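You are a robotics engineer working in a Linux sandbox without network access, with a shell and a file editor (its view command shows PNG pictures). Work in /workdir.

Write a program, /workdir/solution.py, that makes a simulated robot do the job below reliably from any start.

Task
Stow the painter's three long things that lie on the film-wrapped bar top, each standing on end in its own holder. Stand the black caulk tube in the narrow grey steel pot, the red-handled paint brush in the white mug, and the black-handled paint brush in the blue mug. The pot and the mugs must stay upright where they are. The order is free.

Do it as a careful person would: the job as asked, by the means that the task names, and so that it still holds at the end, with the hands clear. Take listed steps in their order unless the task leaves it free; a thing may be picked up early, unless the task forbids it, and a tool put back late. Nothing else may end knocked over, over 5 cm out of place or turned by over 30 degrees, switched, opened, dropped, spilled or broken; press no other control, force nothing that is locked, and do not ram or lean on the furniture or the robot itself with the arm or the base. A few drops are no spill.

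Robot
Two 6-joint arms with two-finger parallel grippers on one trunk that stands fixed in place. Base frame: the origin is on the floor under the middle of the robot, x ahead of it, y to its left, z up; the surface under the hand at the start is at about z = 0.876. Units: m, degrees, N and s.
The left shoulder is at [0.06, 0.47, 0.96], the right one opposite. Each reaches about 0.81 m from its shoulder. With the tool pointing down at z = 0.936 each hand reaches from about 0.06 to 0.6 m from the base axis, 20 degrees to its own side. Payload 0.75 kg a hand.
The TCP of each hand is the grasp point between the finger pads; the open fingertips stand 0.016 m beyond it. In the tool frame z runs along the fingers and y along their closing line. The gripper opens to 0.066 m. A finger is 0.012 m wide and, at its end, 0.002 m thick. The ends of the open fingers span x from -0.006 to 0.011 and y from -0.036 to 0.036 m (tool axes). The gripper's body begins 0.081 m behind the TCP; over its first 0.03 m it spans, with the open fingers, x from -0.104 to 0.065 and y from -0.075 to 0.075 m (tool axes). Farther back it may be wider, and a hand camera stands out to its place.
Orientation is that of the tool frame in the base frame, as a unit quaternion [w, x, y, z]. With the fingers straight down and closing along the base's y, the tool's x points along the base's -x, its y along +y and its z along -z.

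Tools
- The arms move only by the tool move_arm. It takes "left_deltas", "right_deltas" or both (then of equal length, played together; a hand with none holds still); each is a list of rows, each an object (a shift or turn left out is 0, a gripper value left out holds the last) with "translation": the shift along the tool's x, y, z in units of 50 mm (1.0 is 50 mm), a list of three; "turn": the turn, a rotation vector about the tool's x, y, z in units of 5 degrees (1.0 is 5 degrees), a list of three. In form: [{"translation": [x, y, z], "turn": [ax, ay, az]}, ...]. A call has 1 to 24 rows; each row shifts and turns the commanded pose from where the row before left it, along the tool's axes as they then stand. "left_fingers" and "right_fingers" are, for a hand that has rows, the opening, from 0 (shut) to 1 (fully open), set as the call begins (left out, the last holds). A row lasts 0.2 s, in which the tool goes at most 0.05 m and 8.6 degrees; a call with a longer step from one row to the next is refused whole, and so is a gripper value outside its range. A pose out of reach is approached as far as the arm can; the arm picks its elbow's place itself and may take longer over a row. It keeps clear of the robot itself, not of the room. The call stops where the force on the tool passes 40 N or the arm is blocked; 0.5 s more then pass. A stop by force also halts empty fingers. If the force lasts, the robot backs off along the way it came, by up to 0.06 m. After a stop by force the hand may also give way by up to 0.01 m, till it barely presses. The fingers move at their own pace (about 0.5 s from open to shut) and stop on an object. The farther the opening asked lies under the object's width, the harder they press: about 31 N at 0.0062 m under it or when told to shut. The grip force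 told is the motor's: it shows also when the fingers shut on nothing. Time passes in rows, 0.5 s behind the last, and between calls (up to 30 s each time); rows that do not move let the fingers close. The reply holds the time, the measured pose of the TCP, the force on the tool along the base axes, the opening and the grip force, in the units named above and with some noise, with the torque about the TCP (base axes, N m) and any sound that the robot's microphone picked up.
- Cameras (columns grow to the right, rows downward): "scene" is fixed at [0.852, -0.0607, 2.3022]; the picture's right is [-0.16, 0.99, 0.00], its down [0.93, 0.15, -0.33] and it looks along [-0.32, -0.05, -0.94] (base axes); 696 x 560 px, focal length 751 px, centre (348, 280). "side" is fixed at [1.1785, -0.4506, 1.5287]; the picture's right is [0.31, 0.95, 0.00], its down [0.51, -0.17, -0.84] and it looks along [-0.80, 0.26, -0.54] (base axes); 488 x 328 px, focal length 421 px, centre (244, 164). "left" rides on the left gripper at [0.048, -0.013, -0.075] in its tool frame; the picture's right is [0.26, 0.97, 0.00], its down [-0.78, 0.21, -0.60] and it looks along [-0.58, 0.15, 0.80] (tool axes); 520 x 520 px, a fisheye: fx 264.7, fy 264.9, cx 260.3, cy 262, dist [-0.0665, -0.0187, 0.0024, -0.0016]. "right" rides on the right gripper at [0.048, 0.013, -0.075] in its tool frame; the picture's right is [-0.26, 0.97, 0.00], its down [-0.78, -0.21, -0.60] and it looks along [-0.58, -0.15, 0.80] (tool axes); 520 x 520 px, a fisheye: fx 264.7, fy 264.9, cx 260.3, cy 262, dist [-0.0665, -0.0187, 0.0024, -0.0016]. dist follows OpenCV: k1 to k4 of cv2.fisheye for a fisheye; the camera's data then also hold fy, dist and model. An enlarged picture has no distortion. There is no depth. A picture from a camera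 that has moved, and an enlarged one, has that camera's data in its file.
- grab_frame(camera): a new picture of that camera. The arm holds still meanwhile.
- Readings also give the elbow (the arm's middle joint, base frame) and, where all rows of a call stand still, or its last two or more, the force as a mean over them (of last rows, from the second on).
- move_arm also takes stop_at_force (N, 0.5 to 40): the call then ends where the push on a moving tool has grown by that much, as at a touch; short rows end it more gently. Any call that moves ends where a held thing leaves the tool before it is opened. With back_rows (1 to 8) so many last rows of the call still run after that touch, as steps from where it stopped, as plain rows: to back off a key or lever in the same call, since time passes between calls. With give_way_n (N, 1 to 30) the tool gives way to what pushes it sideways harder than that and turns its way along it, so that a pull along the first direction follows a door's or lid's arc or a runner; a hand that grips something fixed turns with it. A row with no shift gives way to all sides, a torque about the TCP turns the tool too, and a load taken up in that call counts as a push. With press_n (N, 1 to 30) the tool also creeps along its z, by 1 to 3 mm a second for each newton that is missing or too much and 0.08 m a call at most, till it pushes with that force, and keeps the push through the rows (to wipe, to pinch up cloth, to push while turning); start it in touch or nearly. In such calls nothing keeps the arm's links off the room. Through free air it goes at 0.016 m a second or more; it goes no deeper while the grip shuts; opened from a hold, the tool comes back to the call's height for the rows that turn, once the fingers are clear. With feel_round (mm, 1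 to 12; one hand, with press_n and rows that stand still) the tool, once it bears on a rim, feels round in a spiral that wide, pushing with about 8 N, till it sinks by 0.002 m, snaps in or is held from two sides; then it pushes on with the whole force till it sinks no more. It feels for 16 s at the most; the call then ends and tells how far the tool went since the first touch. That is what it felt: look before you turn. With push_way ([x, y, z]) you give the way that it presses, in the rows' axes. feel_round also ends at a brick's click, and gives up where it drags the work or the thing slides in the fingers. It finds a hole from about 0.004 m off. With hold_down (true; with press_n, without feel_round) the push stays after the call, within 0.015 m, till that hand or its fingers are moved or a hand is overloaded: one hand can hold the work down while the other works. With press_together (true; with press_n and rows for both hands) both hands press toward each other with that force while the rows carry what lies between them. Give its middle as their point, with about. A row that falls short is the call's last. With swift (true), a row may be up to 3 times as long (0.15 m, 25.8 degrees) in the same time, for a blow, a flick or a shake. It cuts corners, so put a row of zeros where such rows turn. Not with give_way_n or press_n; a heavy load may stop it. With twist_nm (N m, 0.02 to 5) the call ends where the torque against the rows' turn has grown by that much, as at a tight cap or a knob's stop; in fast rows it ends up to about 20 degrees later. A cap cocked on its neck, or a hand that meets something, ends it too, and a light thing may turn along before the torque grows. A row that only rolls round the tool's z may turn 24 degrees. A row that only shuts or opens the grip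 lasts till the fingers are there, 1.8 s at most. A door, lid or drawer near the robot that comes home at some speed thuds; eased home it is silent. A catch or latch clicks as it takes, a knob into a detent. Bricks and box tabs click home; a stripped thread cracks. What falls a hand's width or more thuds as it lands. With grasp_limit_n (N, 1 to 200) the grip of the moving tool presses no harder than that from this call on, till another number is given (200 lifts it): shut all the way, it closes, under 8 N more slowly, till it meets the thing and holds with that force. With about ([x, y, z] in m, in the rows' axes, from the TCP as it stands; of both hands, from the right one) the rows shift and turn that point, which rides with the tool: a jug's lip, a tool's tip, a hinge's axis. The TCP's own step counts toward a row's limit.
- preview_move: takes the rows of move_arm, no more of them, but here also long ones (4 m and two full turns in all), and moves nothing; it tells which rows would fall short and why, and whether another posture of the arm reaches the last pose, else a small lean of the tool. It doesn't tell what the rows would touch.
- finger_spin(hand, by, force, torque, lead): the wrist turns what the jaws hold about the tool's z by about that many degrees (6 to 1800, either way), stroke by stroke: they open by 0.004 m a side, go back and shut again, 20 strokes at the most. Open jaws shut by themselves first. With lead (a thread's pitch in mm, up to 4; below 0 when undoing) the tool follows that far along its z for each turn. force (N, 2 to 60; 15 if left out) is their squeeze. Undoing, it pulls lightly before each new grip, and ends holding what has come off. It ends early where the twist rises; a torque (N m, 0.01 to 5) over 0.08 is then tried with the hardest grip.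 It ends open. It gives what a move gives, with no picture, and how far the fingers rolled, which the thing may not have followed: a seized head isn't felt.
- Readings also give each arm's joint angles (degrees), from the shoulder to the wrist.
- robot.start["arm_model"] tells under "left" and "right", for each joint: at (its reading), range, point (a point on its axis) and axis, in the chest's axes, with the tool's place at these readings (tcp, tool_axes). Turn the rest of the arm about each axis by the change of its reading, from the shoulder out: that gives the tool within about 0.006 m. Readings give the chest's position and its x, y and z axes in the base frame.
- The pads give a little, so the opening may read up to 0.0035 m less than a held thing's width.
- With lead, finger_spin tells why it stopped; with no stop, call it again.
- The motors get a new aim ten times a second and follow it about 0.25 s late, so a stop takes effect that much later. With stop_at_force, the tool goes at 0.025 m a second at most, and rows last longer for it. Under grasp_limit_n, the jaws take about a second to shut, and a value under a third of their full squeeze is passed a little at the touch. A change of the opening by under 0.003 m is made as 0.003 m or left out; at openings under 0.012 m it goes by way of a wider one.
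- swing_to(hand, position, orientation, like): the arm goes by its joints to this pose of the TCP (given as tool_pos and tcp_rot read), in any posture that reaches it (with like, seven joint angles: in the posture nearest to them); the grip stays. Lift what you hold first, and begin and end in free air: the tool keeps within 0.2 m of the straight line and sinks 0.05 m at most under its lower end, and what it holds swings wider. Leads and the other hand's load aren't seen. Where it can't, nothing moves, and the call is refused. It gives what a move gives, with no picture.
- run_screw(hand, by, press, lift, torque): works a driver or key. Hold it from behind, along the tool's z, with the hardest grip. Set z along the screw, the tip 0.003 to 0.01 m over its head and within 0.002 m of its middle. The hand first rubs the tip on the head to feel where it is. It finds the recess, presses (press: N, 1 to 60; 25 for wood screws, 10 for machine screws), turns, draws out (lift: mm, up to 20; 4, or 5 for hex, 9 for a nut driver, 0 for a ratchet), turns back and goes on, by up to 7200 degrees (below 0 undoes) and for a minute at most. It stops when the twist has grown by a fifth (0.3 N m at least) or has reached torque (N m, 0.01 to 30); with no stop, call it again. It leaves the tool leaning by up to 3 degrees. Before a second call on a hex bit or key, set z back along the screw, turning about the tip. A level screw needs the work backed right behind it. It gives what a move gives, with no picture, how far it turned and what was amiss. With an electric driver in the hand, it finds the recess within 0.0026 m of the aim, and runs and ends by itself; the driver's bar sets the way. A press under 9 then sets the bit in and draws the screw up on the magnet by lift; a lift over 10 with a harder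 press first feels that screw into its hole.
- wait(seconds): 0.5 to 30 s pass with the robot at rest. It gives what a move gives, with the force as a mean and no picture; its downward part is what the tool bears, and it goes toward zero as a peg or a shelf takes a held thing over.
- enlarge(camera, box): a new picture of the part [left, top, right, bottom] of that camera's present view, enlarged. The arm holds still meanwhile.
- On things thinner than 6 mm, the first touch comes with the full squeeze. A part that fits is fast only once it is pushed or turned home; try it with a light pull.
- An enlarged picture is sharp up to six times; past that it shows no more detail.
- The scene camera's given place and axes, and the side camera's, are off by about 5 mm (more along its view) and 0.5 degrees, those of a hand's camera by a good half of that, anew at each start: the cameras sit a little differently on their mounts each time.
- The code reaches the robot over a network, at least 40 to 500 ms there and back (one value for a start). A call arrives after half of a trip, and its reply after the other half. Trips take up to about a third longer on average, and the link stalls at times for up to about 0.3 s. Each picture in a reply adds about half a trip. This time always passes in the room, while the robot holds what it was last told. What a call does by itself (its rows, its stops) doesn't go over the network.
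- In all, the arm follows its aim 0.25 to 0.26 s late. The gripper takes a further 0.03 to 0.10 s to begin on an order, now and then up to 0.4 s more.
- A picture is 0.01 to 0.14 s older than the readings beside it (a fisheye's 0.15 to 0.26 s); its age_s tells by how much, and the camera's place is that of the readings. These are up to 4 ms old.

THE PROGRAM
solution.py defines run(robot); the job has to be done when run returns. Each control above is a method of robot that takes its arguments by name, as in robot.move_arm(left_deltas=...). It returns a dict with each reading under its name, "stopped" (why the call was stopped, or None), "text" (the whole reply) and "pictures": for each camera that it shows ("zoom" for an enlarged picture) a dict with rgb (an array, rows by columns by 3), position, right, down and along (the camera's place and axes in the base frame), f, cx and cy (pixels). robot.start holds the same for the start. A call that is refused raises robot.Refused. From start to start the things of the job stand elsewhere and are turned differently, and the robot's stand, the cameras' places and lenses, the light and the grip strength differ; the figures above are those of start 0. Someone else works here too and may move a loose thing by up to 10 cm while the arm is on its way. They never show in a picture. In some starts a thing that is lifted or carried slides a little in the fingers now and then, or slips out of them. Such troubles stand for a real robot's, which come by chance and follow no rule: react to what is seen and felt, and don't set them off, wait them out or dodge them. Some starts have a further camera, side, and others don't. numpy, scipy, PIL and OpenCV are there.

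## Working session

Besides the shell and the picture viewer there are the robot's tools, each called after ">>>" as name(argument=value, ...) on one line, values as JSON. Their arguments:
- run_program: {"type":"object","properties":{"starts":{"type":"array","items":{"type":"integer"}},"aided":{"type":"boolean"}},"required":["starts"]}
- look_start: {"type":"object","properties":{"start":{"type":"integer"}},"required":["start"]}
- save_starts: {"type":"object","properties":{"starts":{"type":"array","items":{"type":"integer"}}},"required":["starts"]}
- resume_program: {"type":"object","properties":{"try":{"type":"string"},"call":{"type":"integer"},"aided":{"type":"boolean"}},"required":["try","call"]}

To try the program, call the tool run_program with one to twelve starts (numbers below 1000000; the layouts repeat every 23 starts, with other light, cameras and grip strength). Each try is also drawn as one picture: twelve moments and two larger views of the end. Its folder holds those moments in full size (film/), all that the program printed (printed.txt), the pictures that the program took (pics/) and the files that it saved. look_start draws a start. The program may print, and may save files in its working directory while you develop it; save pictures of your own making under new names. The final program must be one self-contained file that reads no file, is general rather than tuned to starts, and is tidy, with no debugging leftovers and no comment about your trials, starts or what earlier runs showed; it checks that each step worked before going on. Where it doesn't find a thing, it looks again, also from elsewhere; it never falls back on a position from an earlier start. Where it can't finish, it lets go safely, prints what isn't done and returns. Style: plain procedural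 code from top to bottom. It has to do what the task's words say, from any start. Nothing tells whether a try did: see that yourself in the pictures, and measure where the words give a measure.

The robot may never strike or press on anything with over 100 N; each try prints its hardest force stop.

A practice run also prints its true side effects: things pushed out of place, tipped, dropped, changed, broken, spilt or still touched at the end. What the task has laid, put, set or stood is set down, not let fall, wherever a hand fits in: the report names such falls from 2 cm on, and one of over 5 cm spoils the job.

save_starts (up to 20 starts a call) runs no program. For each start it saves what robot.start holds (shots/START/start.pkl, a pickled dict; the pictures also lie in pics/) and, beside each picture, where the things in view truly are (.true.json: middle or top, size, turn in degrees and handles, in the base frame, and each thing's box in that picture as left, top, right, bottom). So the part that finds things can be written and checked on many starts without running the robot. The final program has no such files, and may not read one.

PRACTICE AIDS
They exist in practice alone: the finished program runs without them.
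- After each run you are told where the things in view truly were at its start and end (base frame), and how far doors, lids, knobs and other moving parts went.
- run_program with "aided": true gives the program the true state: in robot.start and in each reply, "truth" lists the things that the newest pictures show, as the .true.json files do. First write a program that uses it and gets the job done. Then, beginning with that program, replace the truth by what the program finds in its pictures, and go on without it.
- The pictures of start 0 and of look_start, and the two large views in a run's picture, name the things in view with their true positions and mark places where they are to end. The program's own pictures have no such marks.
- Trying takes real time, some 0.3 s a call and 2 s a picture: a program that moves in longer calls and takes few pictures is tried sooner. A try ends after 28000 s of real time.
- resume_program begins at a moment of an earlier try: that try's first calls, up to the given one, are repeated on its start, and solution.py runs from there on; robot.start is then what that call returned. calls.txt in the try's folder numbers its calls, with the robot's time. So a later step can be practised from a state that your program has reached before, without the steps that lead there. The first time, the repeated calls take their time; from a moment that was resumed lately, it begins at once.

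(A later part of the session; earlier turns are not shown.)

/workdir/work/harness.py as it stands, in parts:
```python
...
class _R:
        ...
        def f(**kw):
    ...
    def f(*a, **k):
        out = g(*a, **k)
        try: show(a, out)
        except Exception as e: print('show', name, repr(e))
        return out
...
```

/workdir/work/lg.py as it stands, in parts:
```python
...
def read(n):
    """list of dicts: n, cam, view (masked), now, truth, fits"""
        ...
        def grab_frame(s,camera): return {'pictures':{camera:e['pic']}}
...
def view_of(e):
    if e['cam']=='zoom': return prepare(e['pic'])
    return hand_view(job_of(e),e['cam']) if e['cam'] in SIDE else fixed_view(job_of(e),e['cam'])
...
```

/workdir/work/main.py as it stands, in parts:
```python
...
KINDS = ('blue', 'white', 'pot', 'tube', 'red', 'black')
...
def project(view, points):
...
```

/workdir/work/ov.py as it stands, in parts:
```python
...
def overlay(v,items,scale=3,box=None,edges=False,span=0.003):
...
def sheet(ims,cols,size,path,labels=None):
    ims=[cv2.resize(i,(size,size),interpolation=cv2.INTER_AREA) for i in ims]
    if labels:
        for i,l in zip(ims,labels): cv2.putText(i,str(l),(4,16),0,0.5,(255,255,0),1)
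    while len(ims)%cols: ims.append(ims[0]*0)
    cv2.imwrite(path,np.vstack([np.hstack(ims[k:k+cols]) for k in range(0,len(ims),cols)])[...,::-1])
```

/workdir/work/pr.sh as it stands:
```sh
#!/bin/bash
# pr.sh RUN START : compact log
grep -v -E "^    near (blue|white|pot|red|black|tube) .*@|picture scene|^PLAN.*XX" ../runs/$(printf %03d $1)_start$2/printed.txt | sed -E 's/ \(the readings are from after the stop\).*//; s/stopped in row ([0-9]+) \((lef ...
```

```bash
cd /workdir/work; ./pr.sh 14 10 | grep -v "picture \(left\|right\)" | sed -n 8,125p
```

```text
PLAN tube cost 0.79 right tilt 15
    near tube 0.48 [495.,-129.,898.] ax[0.048,-0.999,-0.012]
    near tube 0.54 [494.,-126.,897.] ax[0.042,-0.999,-0.019]
    near tube 0.45 [493.,-123.,898.] ax[0.047,-0.999,-0.023]
    offset [6.9,1.8,0.]
    CREEP short -1.6 Fz 6
  #19 t31 right rows 4 {'right_fingers': 0} pos [492.7,-123.2,893.3] F [-13.,-9.,-0.] w 0.0427  
    held tube True 0.32/0.27 tcp in thing [-13.3,0.2,121.2] tilt 9.9 side -0.8 foot [486.2,-19.8,976.2] ax [0.06,-0.995,-0.082]
  #28 t45 right rows 3 {} pos [592.6,-375.2,1160.6] F [0.,4.,2.] w 0.0427 STOP r3 40 N
    held tube False 0.00/0.33 tcp in thing [-13.3,0.2,121.2] tilt 9.9 side -0.8 foot [486.2,-19.8,976.2] ax [0.06,-0.995,-0.082]
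Setback: the caulk tube is not seen where the fingers should hold it.
    held tube False 0.05/0.33 tcp in thing [-13.3,0.2,121.2] tilt 9.9 side -0.8 foot [587.5,-365.1,1038.8] ax [-0.025,0.001,1.]
Setback: the caulk tube is not seen where the fingers should hold it.
  #42 t59 right rows 7 {} pos [601.2,-366.9,1141.5] F [-12.,-6.,-6.] w 0.0428 STOP r3 40 N
    held tube True 0.49/0.34 tcp in thing [-7.8,1.3,119.] tilt 13.0 side 1.1 foot [605.,-363.5,1025.7] ax [-0.063,0.021,0.998]
    near pot 0.75 [657.,-343.,983.] ax[0.008,0.038,0.999]
    SIGHT 0.76 holder [656.,-343.,985.] ax[0.007,0.05,0.999] foot in holder [-50.9,-22.7,139.8] ax [-0.07,-0.029,0.997]
    CREEP short 0.1 Fz 1
    SIGHT 0.63 holder [653.,-341.,984.] ax[0.007,0.05,0.999] foot in holder [3.,-0.8,130.2] ax [0.007,0.001,1.]
    unmoved True n 18 median 0.04 mm
    CREEP short 0.2 Fz -0
    SIGHT 0.60 holder [653.,-339.,984.] ax[0.007,0.05,0.999] foot in holder [-1.2,-0.3,112.2] ax [0.021,0.007,1.]
    unmoved True n 18 median 0.21 mm
    CREEP short 6.1 Fz 1
    SIGHT 0.56 holder [653.,-338.,984.] ax[0.007,0.05,0.999] foot in holder [1.3,0.3,91.1] ax [-0.004,-0.005,1.]
    unmoved True n 18 median 0.24 mm
    CREEP short 2.0 Fz 2
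    SIGHT 0.38 holder [654.,-336.,984.] ax[0.007,0.05,0.999] foot in holder [-1.7,0.3,52.] ax [-0.004,-0.002,1.]
    unmoved True n 18 median 0.27 mm
    CREEP short 8.8 Fz 14
  #99 t117 right rows 4 {'right_fingers': 1} pos [659.3,-340.2,1005.5] F [-6.,-3.,2.] w 0.0658  
    STAND tube True holder 0.42 thing 0.76 foot [-0.1,-0.2,7.6] ax [-0.02,0.,1.]
    bar tube 0.41 [766.,-511.,903.] ax[0.018,-0.963,0.268]
PLAN black cost 1.57 left tilt 5
    near black 0.63 [420.,68.,890.] ax[0.198,-0.98,0.026]
    near black 0.63 [418.,67.,890.] ax[0.202,-0.979,0.031]
    near black 0.59 [418.,67.,890.] ax[0.198,-0.98,-0.016]
    offset [3.7,12.2,0.]
    CREEP short 6.0 Fz 6
  #123 t154 left rows 4 {'left_fingers': 0} pos [418.9,66.1,904.5] F [-7.,8.,4.] w 0.0371  
    held black True 0.66/0.66 tcp in thing [16.7,-1.6,150.9] tilt 2.3 side 0.6 foot [399.4,202.2,935.] ax [0.195,-0.98,0.039]
    held black True 0.39/0.39 tcp in thing [14.1,-1.2,149.1] tilt 3.1 side 0.9 foot [610.2,170.2,1024.6] ax [0.1,0.007,0.995]
    near blue 0.88 [601.,170.,985.] ax[-0.013,-0.,1.]
    SIGHT 0.94 holder [601.,170.,983.] ax[-0.04,-0.038,0.998] foot in holder [11.,2.2,136.5] ax [0.14,0.045,0.989]
    CREEP short -2.6 Fz 4
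    SIGHT 0.92 holder [601.,168.,983.] ax[-0.04,-0.038,0.998] foot in holder [10.9,1.8,112.6] ax [0.113,0.016,0.994]
    unmoved True n 12 median 0.27 mm
    CREEP short -0.8 Fz 4
    SIGHT 0.88 holder [601.,166.,982.] ax[-0.041,-0.038,0.998] foot in holder [8.7,2.5,64.4] ax [0.113,0.015,0.993]
    unmoved True n 12 median 0.04 mm
    CREEP short 2.7 Fz 6
  #152 t195 left rows 4 {'left_fingers': 1} pos [610.9,164.5,1041.3] F [-0.,0.,-0.] w 0.0660  
    STAND black False holder 0.63 thing 0.15 foot [-7.8,10.5,8.1] ax [-0.06,0.09,0.99]
Setback: the black-handled brush is not seen standing in the blue mug.
    bar tube 0.41 [764.,-501.,903.] ax[0.001,-0.963,0.27]
    bar black 0.43 [544.,428.,892.] ax[-0.878,0.478,-0.014]
  #159 picture side
    bar black 0.46 [533.,92.,892.] ax[-0.967,-0.25,0.039]
    bar black 0.22 [715.,184.,892.] ax[-0.251,-0.968,0.023]
    bar black 0.27 [620.,-252.,892.] ax[0.785,0.619,0.028]
    bar black 0.21 [565.,77.,892.] ax[-0.835,-0.548,-0.053]
    bar black 0.16 [662.,143.,891.] ax[0.73,0.675,-0.109]
PLAN red cost 0.26 left tilt 15
    bar black 0.43 [544.,428.,892.] ax[-0.878,0.479,-0.014]
    near red 0.73 [409.,255.,887.] ax[-0.998,0.059,-0.021]
    near red 0.72 [408.,254.,890.] ax[-0.998,0.061,0.019]
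    near red 0.52 [408.,253.,890.] ax[-0.998,0.062,0.013]
    offset [7.7,10.,0.]
    CREEP short 4.6 Fz 21
  #197 t293 left rows 4 {'left_fingers': 0} pos [404.3,253.2,903.4] F [-2.,1.,-0.] w 0.0372  
    held red True 0.31/0.31 tcp in thing [4.2,-0.6,143.3] tilt 27.6 side -1.9 foot [532.3,260.6,928.3] ax [-0.976,0.029,0.218]
    bar black 0.42 [548.,425.,892.] ax[-0.878,0.479,-0.014]
    held red True 0.44/0.44 tcp in thing [13.2,-0.3,151.6] tilt 13.4 side 0.1 foot [460.9,389.4,1012.1] ax [0.122,0.056,0.991]
Setback: the red-handled brush moved in the fingers.
    bar black 0.42 [548.,425.,892.] ax[-0.878,0.479,-0.014]
    held red True 0.34/0.34 tcp in thing [12.1,0.3,151.1] tilt 14.1 side -0.4 foot [488.,403.8,1018.9] ax [-0.09,-0.092,0.992]
    bar black 0.42 [548.,425.,892.] ax[-0.877,0.48,-0.014]
    near white 0.85 [492.,417.,970.] ax[-0.194,-0.146,0.97]
    SIGHT 0.57 holder [495.,417.,962.] ax[-0.232,-0.173,0.957] foot in holder [6.6,-3.2,153.1] ax [0.144,0.083,0.986]
    CREEP short -4.0 Fz 4
    SIGHT 0.27 holder [503.,419.,965.] ax[-0.232,-0.173,0.957] foot in holder [-28.1,-16.5,112.9] ax [-0.089,-0.068,0.994]
    CREEP short 1.6 Fz -9
Setback: the red-handled brush did not go into the white mug.
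    bar black 0.41 [548.,425.,892.] ax[-0.878,0.478,-0.015]
    held red True 0.35/0.35 tcp in thing [13.6,-0.4,151.9] tilt 13.0 side 0.1 foot [483.9,400.7,1020.7] ax [-0.072,-0.057,0.996]
    bar black 0.41 [548.,425.,892.] ax[-0.877,0.48,-0.014]
    near white 0.94 [493.,417.,969.] ax[-0.212,-0.138,0.968]
    SIGHT 0.59 holder [495.,417.,962.] ax[-0.238,-0.159,0.958] foot in holder [3.5,-6.8,156.2] ax [0.168,0.103,0.98]
    CREEP short 1.3 Fz 5
    SIGHT 0.26 holder [503.,419.,965.] ax[-0.238,-0.159,0.958] foot in holder [-27.7,-14.3,117.8] ax [-0.095,-0.072,0.993]
    CREEP short -2.5 Fz -8
Setback: the red-handled brush did not go into the white mug.
    bar black 0.43 [548.,425.,892.] ax[-0.878,0.479,-0.014]
    held red True 0.40/0.40 tcp in thing [14.,-0.2,151.9] tilt 13.3 side 0.0 foot [487.3,399.8,1025.2] ax [-0.099,-0.06,0.993]
    bar black 0.41 [548.,425.,892.] ax[-0.878,0.479,-0.014]
    near white 0.80 [489.,417.,976.] ax[0.008,-0.055,0.998]
    SIGHT 0.74 holder [489.,416.,974.] ax[0.003,-0.054,0.999] foot in holder [-2.3,-13.6,146.6] ax [-0.103,-0.007,0.995]
    CREEP short -1.3 Fz 6
    SIGHT 0.74 holder [490.,414.,974.] ax[0.003,-0.053,0.999] foot in holder [-10.2,-6.4,113.6] ax [-0.088,-0.077,0.993]
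    unmoved True n 11 median 0.42 mm
    CREEP short 2.1 Fz 5
    SIGHT 0.69 holder [491.,412.,974.] ax[0.003,-0.054,0.999] foot in holder [-10.2,-7.4,67.2] ax [-0.084,-0.074,0.994]
    unmoved True n 11 median 0.41 mm
    CREEP short 4.1 Fz 14
  #264 t380 left rows 4 {'left_fingers': 1} pos [457.9,378.3,1027.6] F [-3.,4.,-0.] w 0.0660  
    STAND red False holder 0.58 thing 0.21 foot [-3.,2.,14.8] ax [-0.24,-0.11,0.97]
Setback: the red-handled brush is not seen standing in the white mug.
    bar tube 0.41 [768.,-503.,903.] ax[0.002,-0.963,0.271]
    bar red 0.20 [557.,192.,892.] ax[-0.936,0.351,0.002]
    bar black 0.41 [548.,425.,892.] ax[-0.882,0.471,-0.012]
  #269 picture side
    bar red 0.22 [534.,91.,892.] ax[-0.992,-0.125,0.002]
    bar black 0.52 [533.,92.,892.] ax[-0.969,-0.243,0.038]
    bar red 0.37 [592.,467.,892.] ax[1.,0.008,-0.012]
    bar black 0.25 [715.,183.,892.] ax[-0.247,-0.969,0.009]
    bar red 0.17 [445.,656.,892.] ax[-0.978,0.207,0.006]
    bar black 0.28 [621.,-254.,892.] ax[0.786,0.617,0.032]
    bar red 0.11 [684.,317.,891.] ax[0.399,0.917,0.001]
```

```bash
cd /workdir/work; python3 lg.py 14:1 3 640 73 81 106 185 186 187 188 211; grep -E "^(18[3-9]|19[0-3]) " ../runs/014_start1/calls.txt | cut -c1-150
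```

```text
183 387.8 s grab_frame
184 392.8 s move_arm
185 392.9 s grab_frame
186 393.9 s grab_frame
187 396.2 s enlarge
188 399.4 s move_arm
189 400.8 s move_arm
190 402.2 s move_arm
191 403.4 s move_arm
192 403.5 s grab_frame
193 403.6 s enlarge
```

View /workdir/work/a.png

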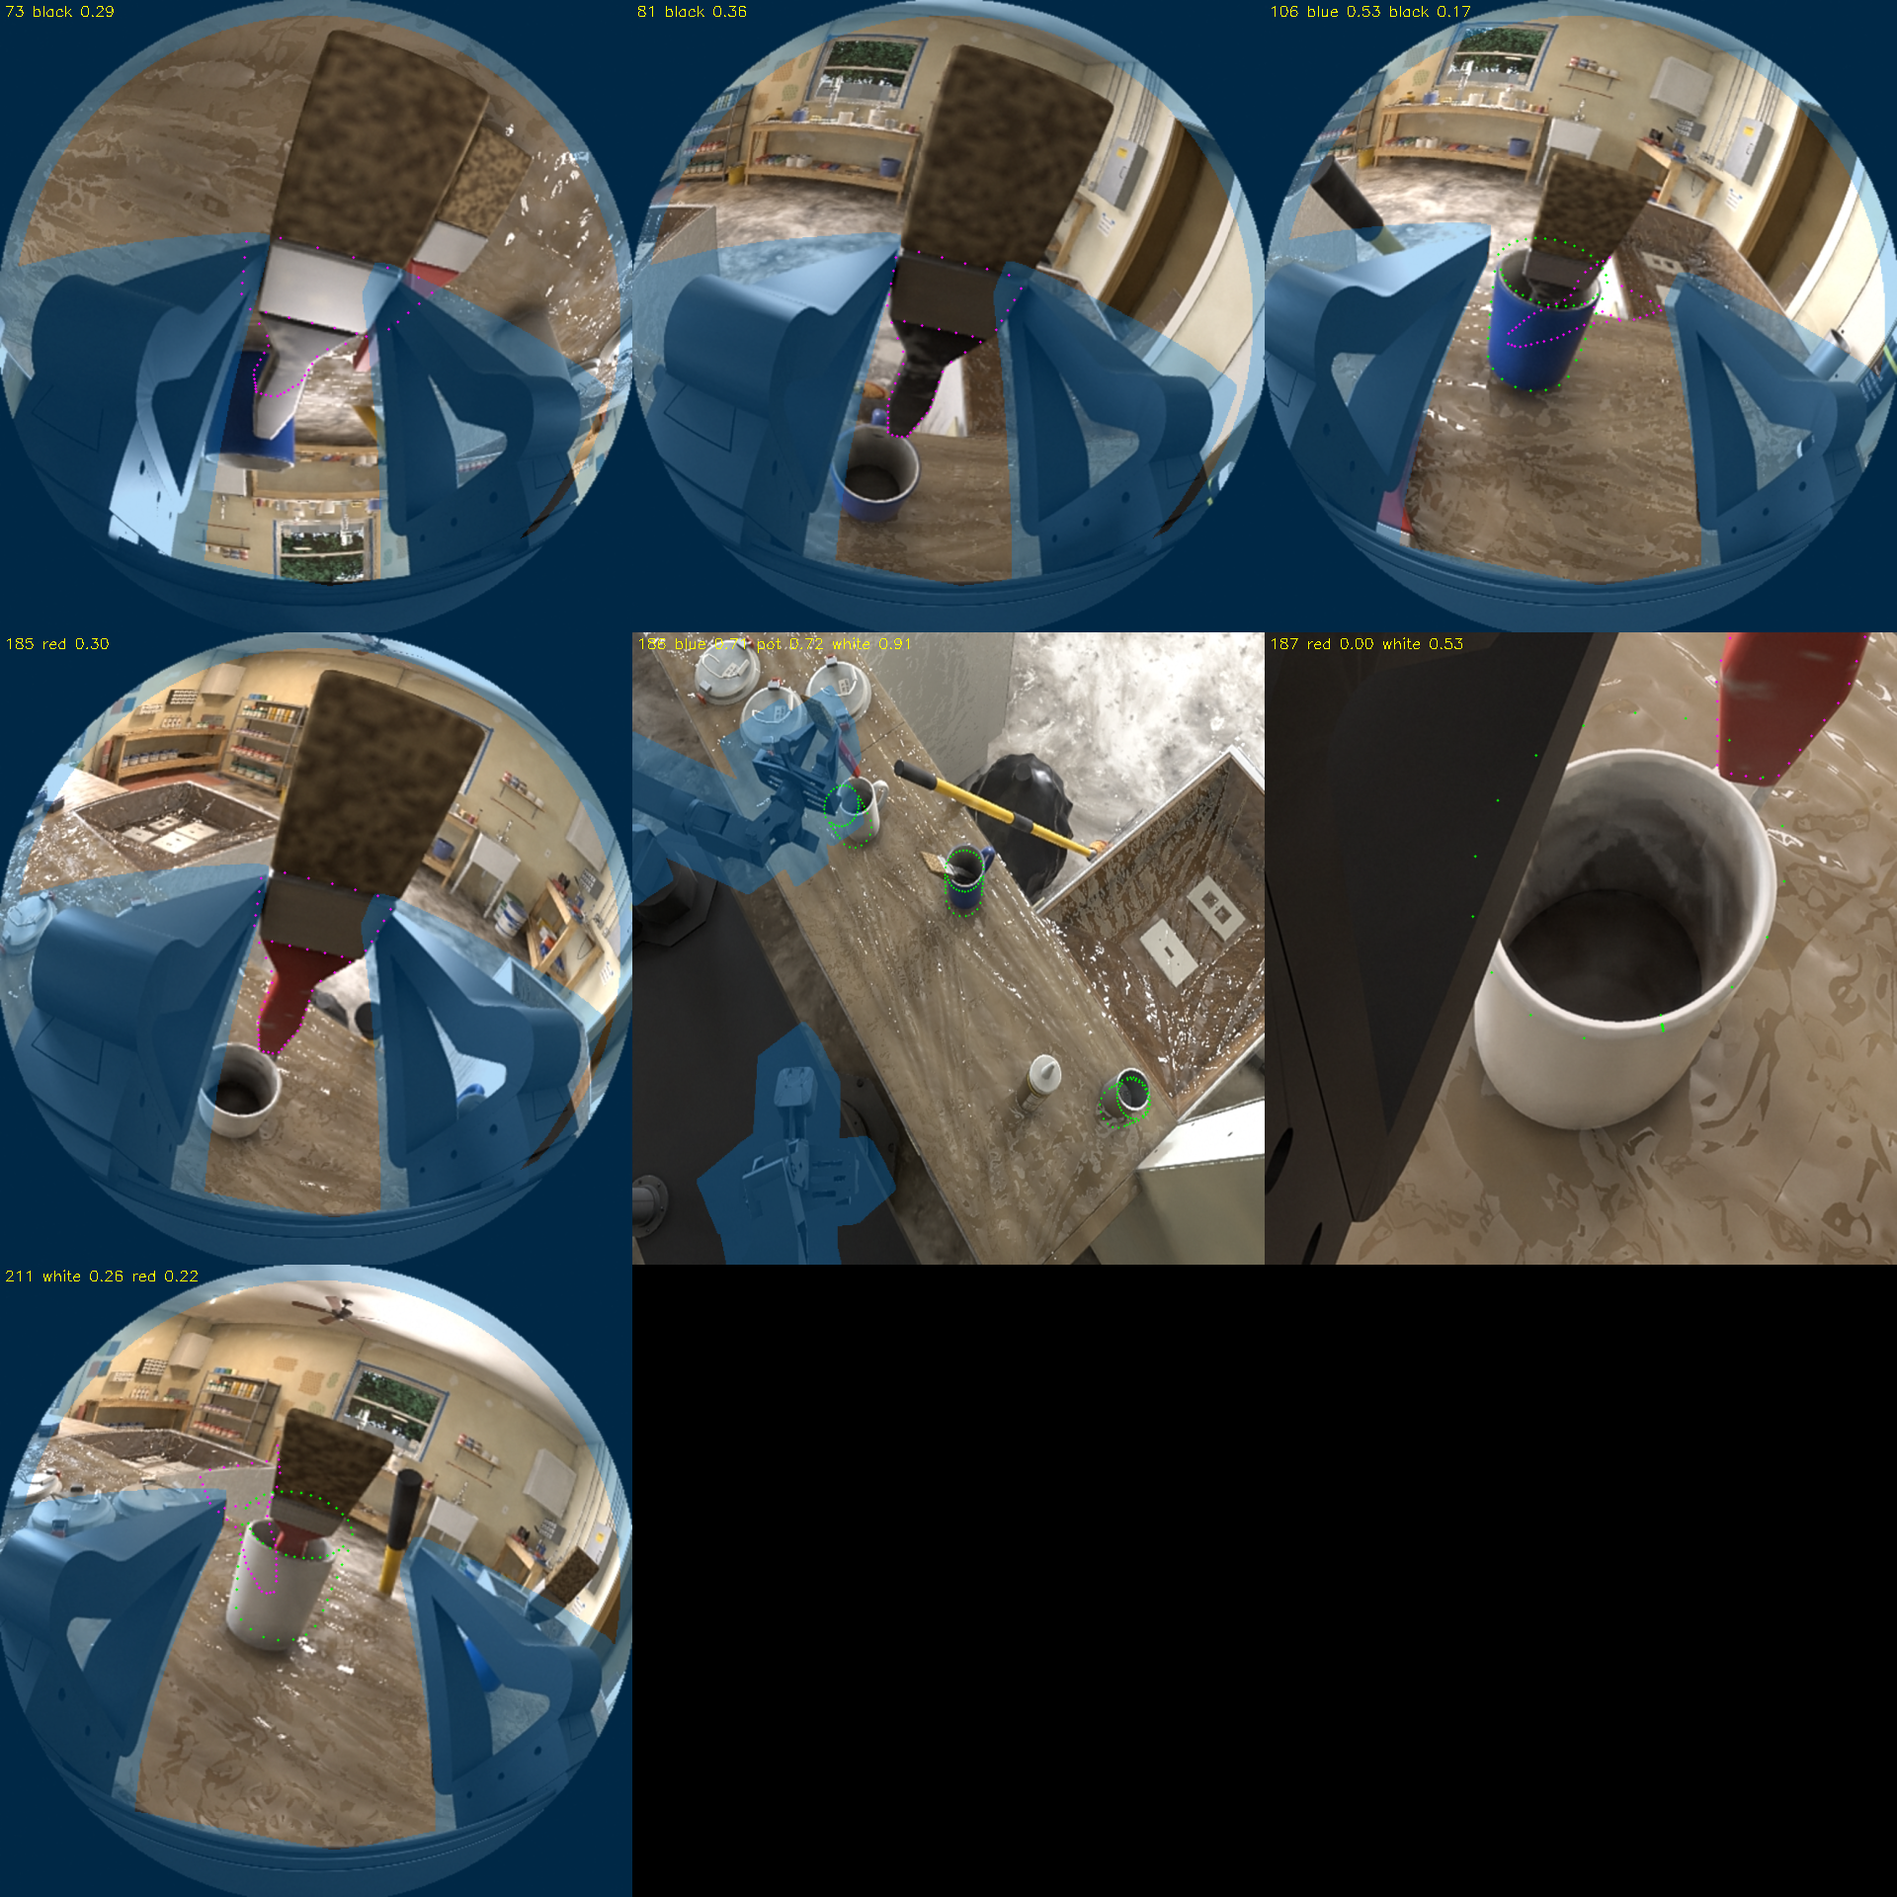

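```bash
cd /workdir/work; cat > m1.py <<'E'
from lg import *
ims=[];lab=[]
for r,n in (('14:1',185),('14:4',195),('14:10',241)):
    E=read(r); 
    k=[i for i,e in enumerate(E) if e['cam']=='left' and e['n']>=n-3 and e['n']<=n+3 and E[i+1]['cam']=='scene' and E[i+2]['cam']=='zoom']
    i=k[0]; e,s,z=E[i:i+3]; print(r,e['n'])
    fits=[f for f in s['fits'] if f[1]=='white']; pose=fits[-1][3]
    v=view_of(e)
    ims.append(overlay(v,[('white',pose)],8,'auto')); lab.append('%s %d %.2f'%(r,e['n'],fits[-1][2]))
    zp=[f for f in z['fits'] if f[1]=='white'][-1]
    ims.append(overlay(view_of(z),[('white',zp[3])],2)); lab.append('zoom %.2f'%zp[2])
    print(z['pic']['rgb'].shape, z['pic']['f'], z['pic'].keys())
sheet(ims,4,480,'a.png',lab)
E
python3 m1.py
```

```text
14:1 185
(520, 520, 3) 783.0 dict_keys(['position', 'right', 'down', 'along', 'f', 'cx', 'cy', 'age_s', 'rgb'])
14:4 195
(520, 520, 3) 729.5 dict_keys(['position', 'right', 'down', 'along', 'f', 'cx', 'cy', 'age_s', 'rgb'])
14:10 241
(520, 520, 3) 804.1 dict_keys(['position', 'right', 'down', 'along', 'f', 'cx', 'cy', 'age_s', 'rgb'])
```

View /workdir/work/a.png

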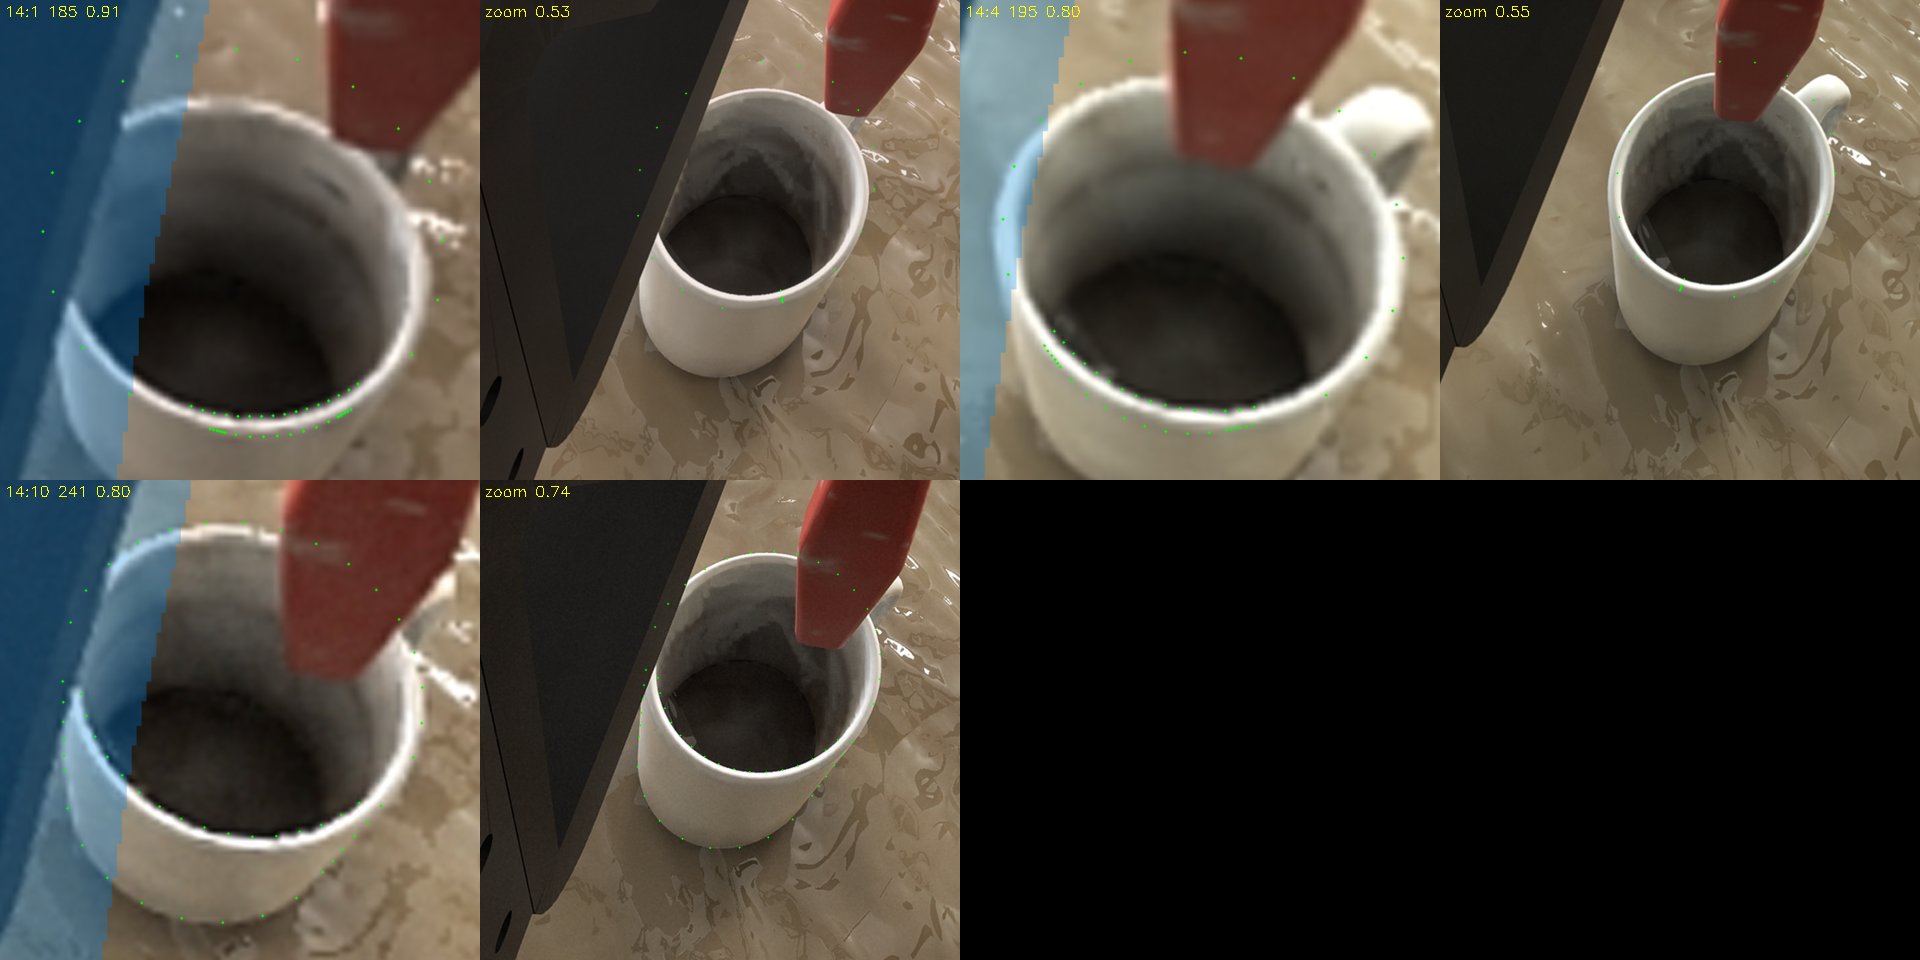

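```bash
cd /workdir/work; cat > exp_zoom.py <<'E'

def run(robot):
    job = SimpleNamespace(robot=robot, now=robot.start, poses={}, missing=set(KINDS), ground=[], offset=np.zeros(3), held=None, grip=None, stowed=[], setbacks=0)
    job.now = robot.wait(seconds=0.5)
    T={}
    for cam in ('scene','side'):
        r=robot.grab_frame(camera=cam); view=r['pictures'][cam]
        for t in r['truth']:
            if 'brush' in t['name'] or 'caulk' in t['name']: T[t['name']]=t
        for name,t in T.items():
            p=np.array(t['centre']); half=0.16*view['f']/np.linalg.norm(p-view['position'])
            m=np.clip(project(view,p),half,np.array(view['rgb'].shape[1::-1])-half)
            robot.enlarge(camera=cam,box=np.concatenate([m-half,m+half]).astype(int).tolist())
            print(cam,t)
E
cat main.py exp_zoom.py harness.py > ../solution.py; tail -3 ../runs/014_start1/calls.txt;  tail -3 ../runs/014_start4/calls.txt;  tail -3 ../runs/014_start10/calls.txt; grep -n "^21[0-4] " ../runs/014_start1/calls.txt
```

```text
428 1086.3 s move_arm
429 1086.5 s grab_frame
430 1094.1 s move_arm
400 682.8 s grab_frame
401 690.5 s move_arm
402 691.5 s move_arm
289 449.5 s grab_frame
290 457.1 s move_arm
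291 457.9 s move_arm
210:210 424.2 s move_arm
211:211 424.4 s grab_frame
212:212 431.2 s move_arm
213:213 431.3 s grab_frame
214:214 434.7 s grab_frame
```

>>> resume_program(try="014_start1", call=213, aided=true)

```text
start 1: the program ran to its end; ended at 434 s after 9 calls; force stops 0; side effects: none; picture: runs/015_start1/film.png
truly, at the start (base frame, m): latex caulk tube middle [0.49, -0.241, 0.903], turned 90.0 degrees; stick pot top [0.63, -0.401, 0.88], turned -83.0 degrees; sash brush middle [0.442, 0.15, 0.895], turned 180.0 degrees; mug top [0.49, 0.307, 0.883], turned 0.0 degrees; paint brush middle [0.439, 0.07, 0.895], turned -180.0 degrees; mug top [0.6, 0.06, 0.892], turned 0.0 degrees; mug middle [0.508, 0.307, 0.923], turned 0.0 degrees; mug middle [0.617, 0.06, 0.933], turned 0.0 degrees
truly, at the end (base frame, m): latex caulk tube middle [0.491, -0.299, 1.016], turned -48.0 degrees; stick pot top [0.63, -0.401, 0.88], turned -83.0 degrees; sash brush middle [0.435, 0.286, 1.002], turned -159.0 degrees; mug top [0.49, 0.307, 0.883], turned -1.0 degrees; paint brush middle [0.566, 0.062, 0.991], turned 179.0 degrees; mug top [0.6, 0.06, 0.892], turned 0.0 degrees; mug middle [0.508, 0.307, 0.923], turned -1.0 degrees
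  #2 picture scene
scene {'name': 'latex caulk tube', 'centre': [0.491, -0.299, 1.016], 'size': [0.048, 0.046, 0.28], 'yaw': -48.0, 'tilt': 0, 'foot_top_z': [0.876, 1.156]}
scene {'name': 'sash brush', 'centre': [0.435, 0.286, 1.002], 'size': [0.222, 0.038, 0.016], 'yaw': -159.0, 'tilt': 142, 'foot_top_z': [0.926, 1.077]}
scene {'name': 'paint brush', 'centre': [0.566, 0.062, 0.991], 'size': [0.222, 0.038, 0.016], 'yaw': 179.0, 'tilt': 122, 'foot_top_z': [0.892, 1.09]}
  #6 picture side
side {'name': 'latex caulk tube', 'centre': [0.491, -0.299, 1.016], 'size': [0.048, 0.046, 0.28], 'yaw': -48.0, 'tilt': 0, 'foot_top_z': [0.876, 1.156]}
side {'name': 'sash brush', 'centre': [0.435, 0.286, 1.002], 'size': [0.222, 0.038, 0.016], 'yaw': -159.0, 'tilt': 142, 'foot_top_z': [0.926, 1.077]}
side {'name': 'paint brush', 'centre': [0.566, 0.062, 0.991], 'size': [0.222, 0.038, 0.016], 'yaw': 179.0, 'tilt': 122, 'foot_top_z': [0.892, 1.09]}
END latex caulk tube [0.491, -0.299, 1.016] tilt 0 [0.876, 1.156]
END sash brush [0.435, 0.286, 1.002] tilt 142 [0.926, 1.077]
END paint brush [0.566, 0.062, 0.991] tilt 122 [0.892, 1.09]
END mug [0.508, 0.307, 0.923] tilt 0 [0.876, 0.971]
```

>>> resume_program(try="014_start4", call=380, aided=true)

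```text
start 4: the program ran to its end; ended at 625 s after 9 calls; force stops 1, the hardest at 45 N; side effects: none; picture: runs/016_start4/film.png
truly, at the start (base frame, m): latex caulk tube middle [0.49, -0.141, 0.903], turned 90.0 degrees; stick pot top [0.543, -0.235, 0.88], turned 0.0 degrees; sash brush middle [0.441, 0.25, 0.895], turned -180.0 degrees; mug top [0.49, 0.408, 0.883], turned 0.0 degrees; paint brush middle [0.439, 0.17, 0.895], turned -180.0 degrees; mug top [0.6, 0.16, 0.892], turned 0.0 degrees; mug middle [0.508, 0.408, 0.923], turned 0.0 degrees; mug middle [0.617, 0.16, 0.933], turned 0.0 degrees
truly, at the end (base frame, m): latex caulk tube middle [0.544, -0.235, 1.02], turned -45.0 degrees; sash brush middle [0.469, 0.385, 0.983], turned -134.0 degrees; mug top [0.49, 0.408, 0.883], turned 1.0 degrees; paint brush middle [0.626, 0.165, 1.003], turned 0.0 degrees; mug top [0.6, 0.16, 0.892], turned 0.0 degrees; mug middle [0.508, 0.408, 0.923], turned 1.0 degrees
  #2 picture scene
scene {'name': 'latex caulk tube', 'centre': [0.544, -0.235, 1.02], 'size': [0.048, 0.046, 0.28], 'yaw': -45.0, 'tilt': 0, 'foot_top_z': [0.88, 1.16]}
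scene {'name': 'sash brush', 'centre': [0.469, 0.385, 0.983], 'size': [0.222, 0.038, 0.016], 'yaw': -134.0, 'tilt': 120, 'foot_top_z': [0.883, 1.083]}
scene {'name': 'paint brush', 'centre': [0.626, 0.165, 1.003], 'size': [0.222, 0.038, 0.016], 'yaw': 0.0, 'tilt': 100, 'foot_top_z': [0.892, 1.114]}
  #6 picture side
side {'name': 'latex caulk tube', 'centre': [0.544, -0.235, 1.02], 'size': [0.048, 0.046, 0.28], 'yaw': -45.0, 'tilt': 0, 'foot_top_z': [0.88, 1.16]}
side {'name': 'sash brush', 'centre': [0.469, 0.385, 0.983], 'size': [0.222, 0.038, 0.016], 'yaw': -134.0, 'tilt': 120, 'foot_top_z': [0.883, 1.083]}
side {'name': 'paint brush', 'centre': [0.626, 0.165, 1.003], 'size': [0.222, 0.038, 0.016], 'yaw': 0.0, 'tilt': 100, 'foot_top_z': [0.892, 1.114]}
END latex caulk tube [0.544, -0.235, 1.02] tilt 0 [0.88, 1.16]
END sash brush [0.469, 0.385, 0.983] tilt 120 [0.883, 1.083]
END paint brush [0.626, 0.165, 1.003] tilt 100 [0.892, 1.114]
END mug [0.508, 0.408, 0.923] tilt 0 [0.876, 0.971]
```

>>> resume_program(try="014_start10", call=268, aided=true)

```text
start 10: the program ran to its end; ended at 391 s after 9 calls; force stops 2, the hardest at 40 N; side effects: none; picture: runs/017_start10/film.png
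truly, at the start (base frame, m): latex caulk tube middle [0.49, -0.141, 0.903], turned 90.0 degrees; stick pot top [0.648, -0.337, 0.88], turned -10.0 degrees; sash brush middle [0.442, 0.25, 0.895], turned 180.0 degrees; mug top [0.49, 0.407, 0.883], turned 0.0 degrees; paint brush middle [0.41, 0.099, 0.895], turned -77.0 degrees; mug top [0.6, 0.16, 0.892], turned 0.0 degrees; mug middle [0.508, 0.407, 0.923], turned 0.0 degrees; mug middle [0.617, 0.16, 0.933], turned 0.0 degrees
truly, at the end (base frame, m): latex caulk tube middle [0.649, -0.339, 1.02], turned -45.0 degrees; stick pot top [0.648, -0.337, 0.88], turned -10.0 degrees; sash brush middle [0.468, 0.388, 0.994], turned -141.0 degrees; mug top [0.491, 0.407, 0.883], turned 0.0 degrees; paint brush middle [0.566, 0.157, 0.991], turned -179.0 degrees; mug top [0.6, 0.16, 0.892], turned 0.0 degrees
  #2 picture scene
scene {'name': 'latex caulk tube', 'centre': [0.649, -0.339, 1.02], 'size': [0.048, 0.046, 0.28], 'yaw': -45.0, 'tilt': 0, 'foot_top_z': [0.88, 1.16]}
scene {'name': 'sash brush', 'centre': [0.468, 0.388, 0.994], 'size': [0.222, 0.038, 0.016], 'yaw': -141.0, 'tilt': 100, 'foot_top_z': [0.883, 1.105]}
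scene {'name': 'paint brush', 'centre': [0.566, 0.157, 0.991], 'size': [0.222, 0.038, 0.016], 'yaw': -179.0, 'tilt': 121, 'foot_top_z': [0.892, 1.09]}
  #6 picture side
side {'name': 'latex caulk tube', 'centre': [0.649, -0.339, 1.02], 'size': [0.048, 0.046, 0.28], 'yaw': -45.0, 'tilt': 0, 'foot_top_z': [0.88, 1.16]}
side {'name': 'sash brush', 'centre': [0.468, 0.388, 0.994], 'size': [0.222, 0.038, 0.016], 'yaw': -141.0, 'tilt': 100, 'foot_top_z': [0.883, 1.105]}
side {'name': 'paint brush', 'centre': [0.566, 0.157, 0.991], 'size': [0.222, 0.038, 0.016], 'yaw': -179.0, 'tilt': 121, 'foot_top_z': [0.892, 1.09]}
END latex caulk tube [0.649, -0.339, 1.02] tilt 0 [0.88, 1.16]
END sash brush [0.468, 0.388, 0.994] tilt 100 [0.883, 1.105]
END paint brush [0.566, 0.157, 0.991] tilt 121 [0.892, 1.09]
```

```bash
cd /workdir/work; python3 - <<'E'
from lg import *
ims=[];lab=[]
for r in (15,16,17):
    for e in read(r):
        if e['cam']=='zoom': ims.append(e['pic']['rgb']); lab.append(f"{r} {e['n']} {e['pic']['rgb'].shape[0]}")
sheet(ims,6,330,'a.png',lab)
E
```

```text
(no output)
```

View /workdir/work/a.png

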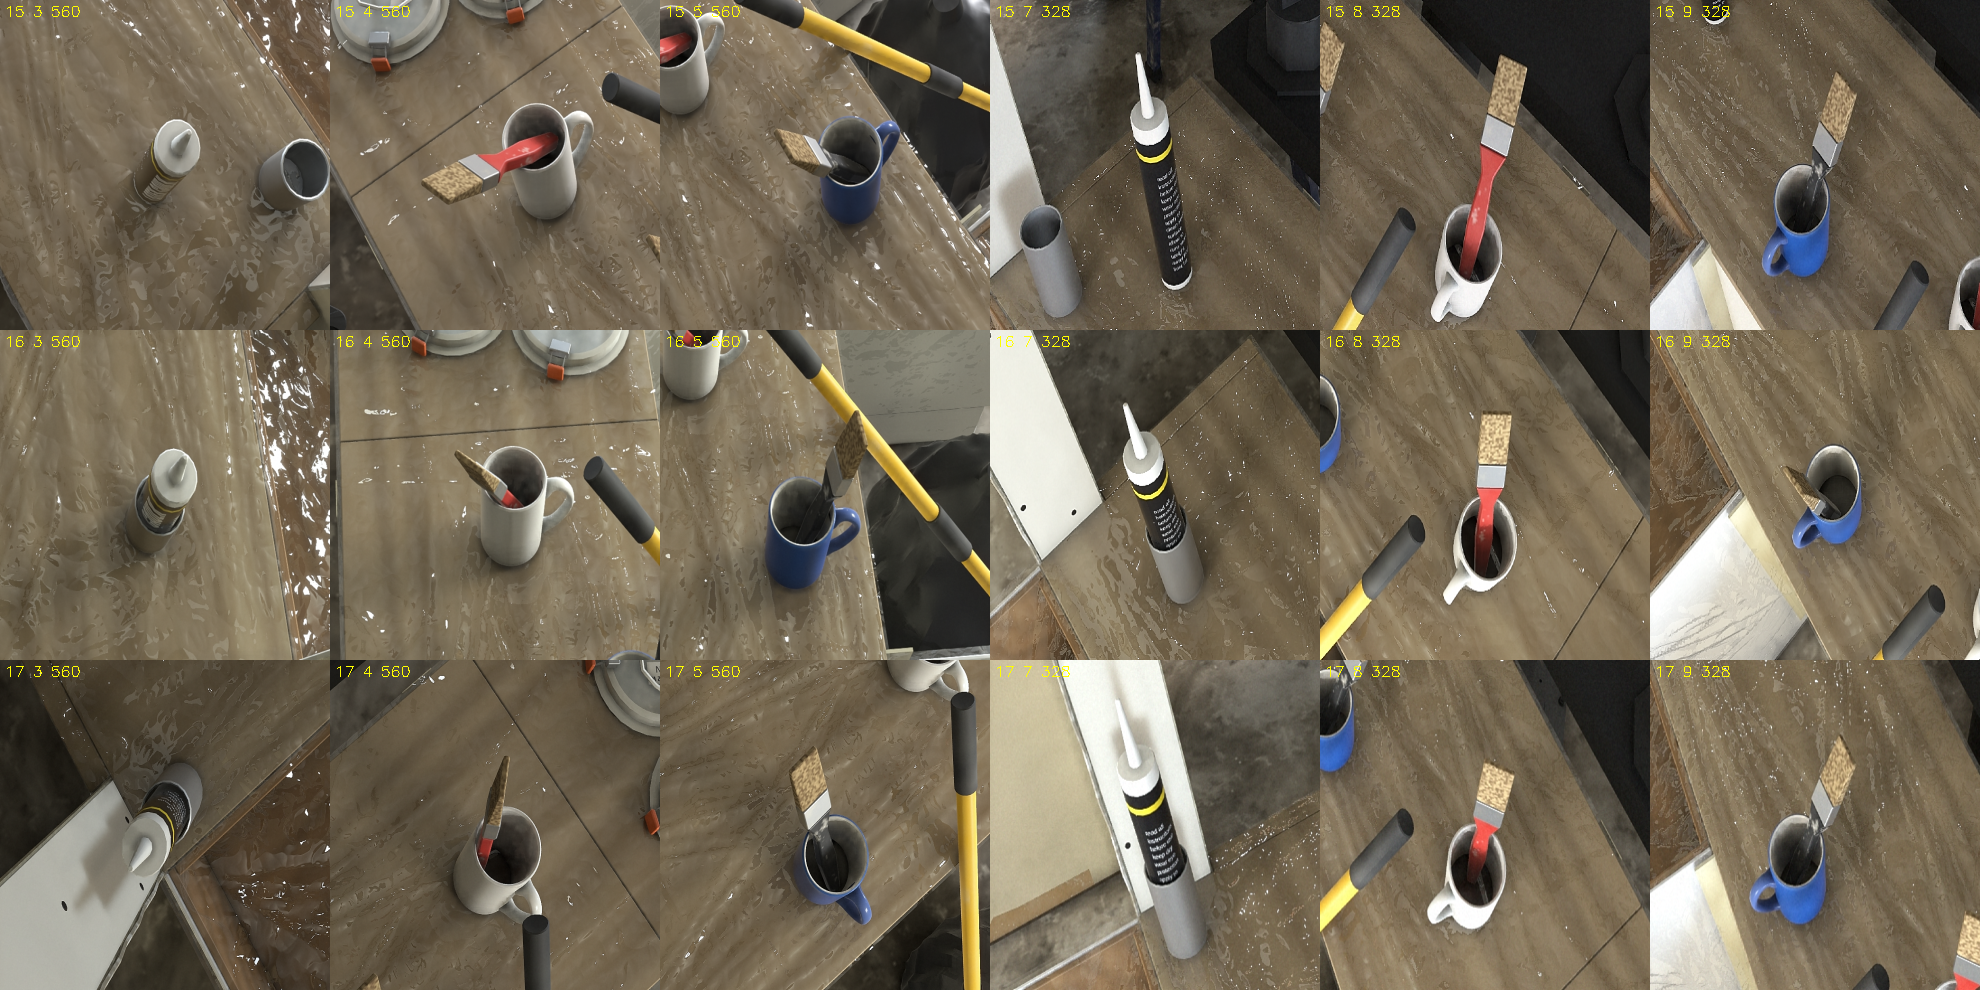

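```bash
cd /workdir/work; grep -n "picture right" ../runs/014_start4/printed.txt | head -8;  grep -n "picture right" ../runs/014_start10/printed.txt | head -8; python3 - <<'E'
from lg import *
ims=[];lab=[]
for r,ns in (('14:4',range(0,36)),('14:10',range(15,47))):
    E=read(r)
    for i,e in enumerate(E):
        if e['cam']=='right' and e['n'] in ns:
            fits=e['fits'] or [f for k in (1,2) for f in E[i+k]['fits'] if f[0]=='held']
            ims.append(overlay(view_of(e),[(f[1],f[3],(0,255,0) if f[0]=='fit' else (255,0,255)) for f in fits],2)); lab.append(f"{r} {e['n']}")
sheet(ims,4,480,'a.png',lab)
E
```

```text
11:  #6 picture right
13:  #10 picture right
15:  #13 picture right
20:  #23 picture right
23:  #29 picture right
27:  #35 picture right
31:  #40 picture right
35:  #45 picture right
11:  #7 picture right
13:  #10 picture right
15:  #12 picture right
20:  #22 picture right
24:  #30 picture right
28:  #38 picture right
33:  #51 picture right
39:  #61 picture right
```

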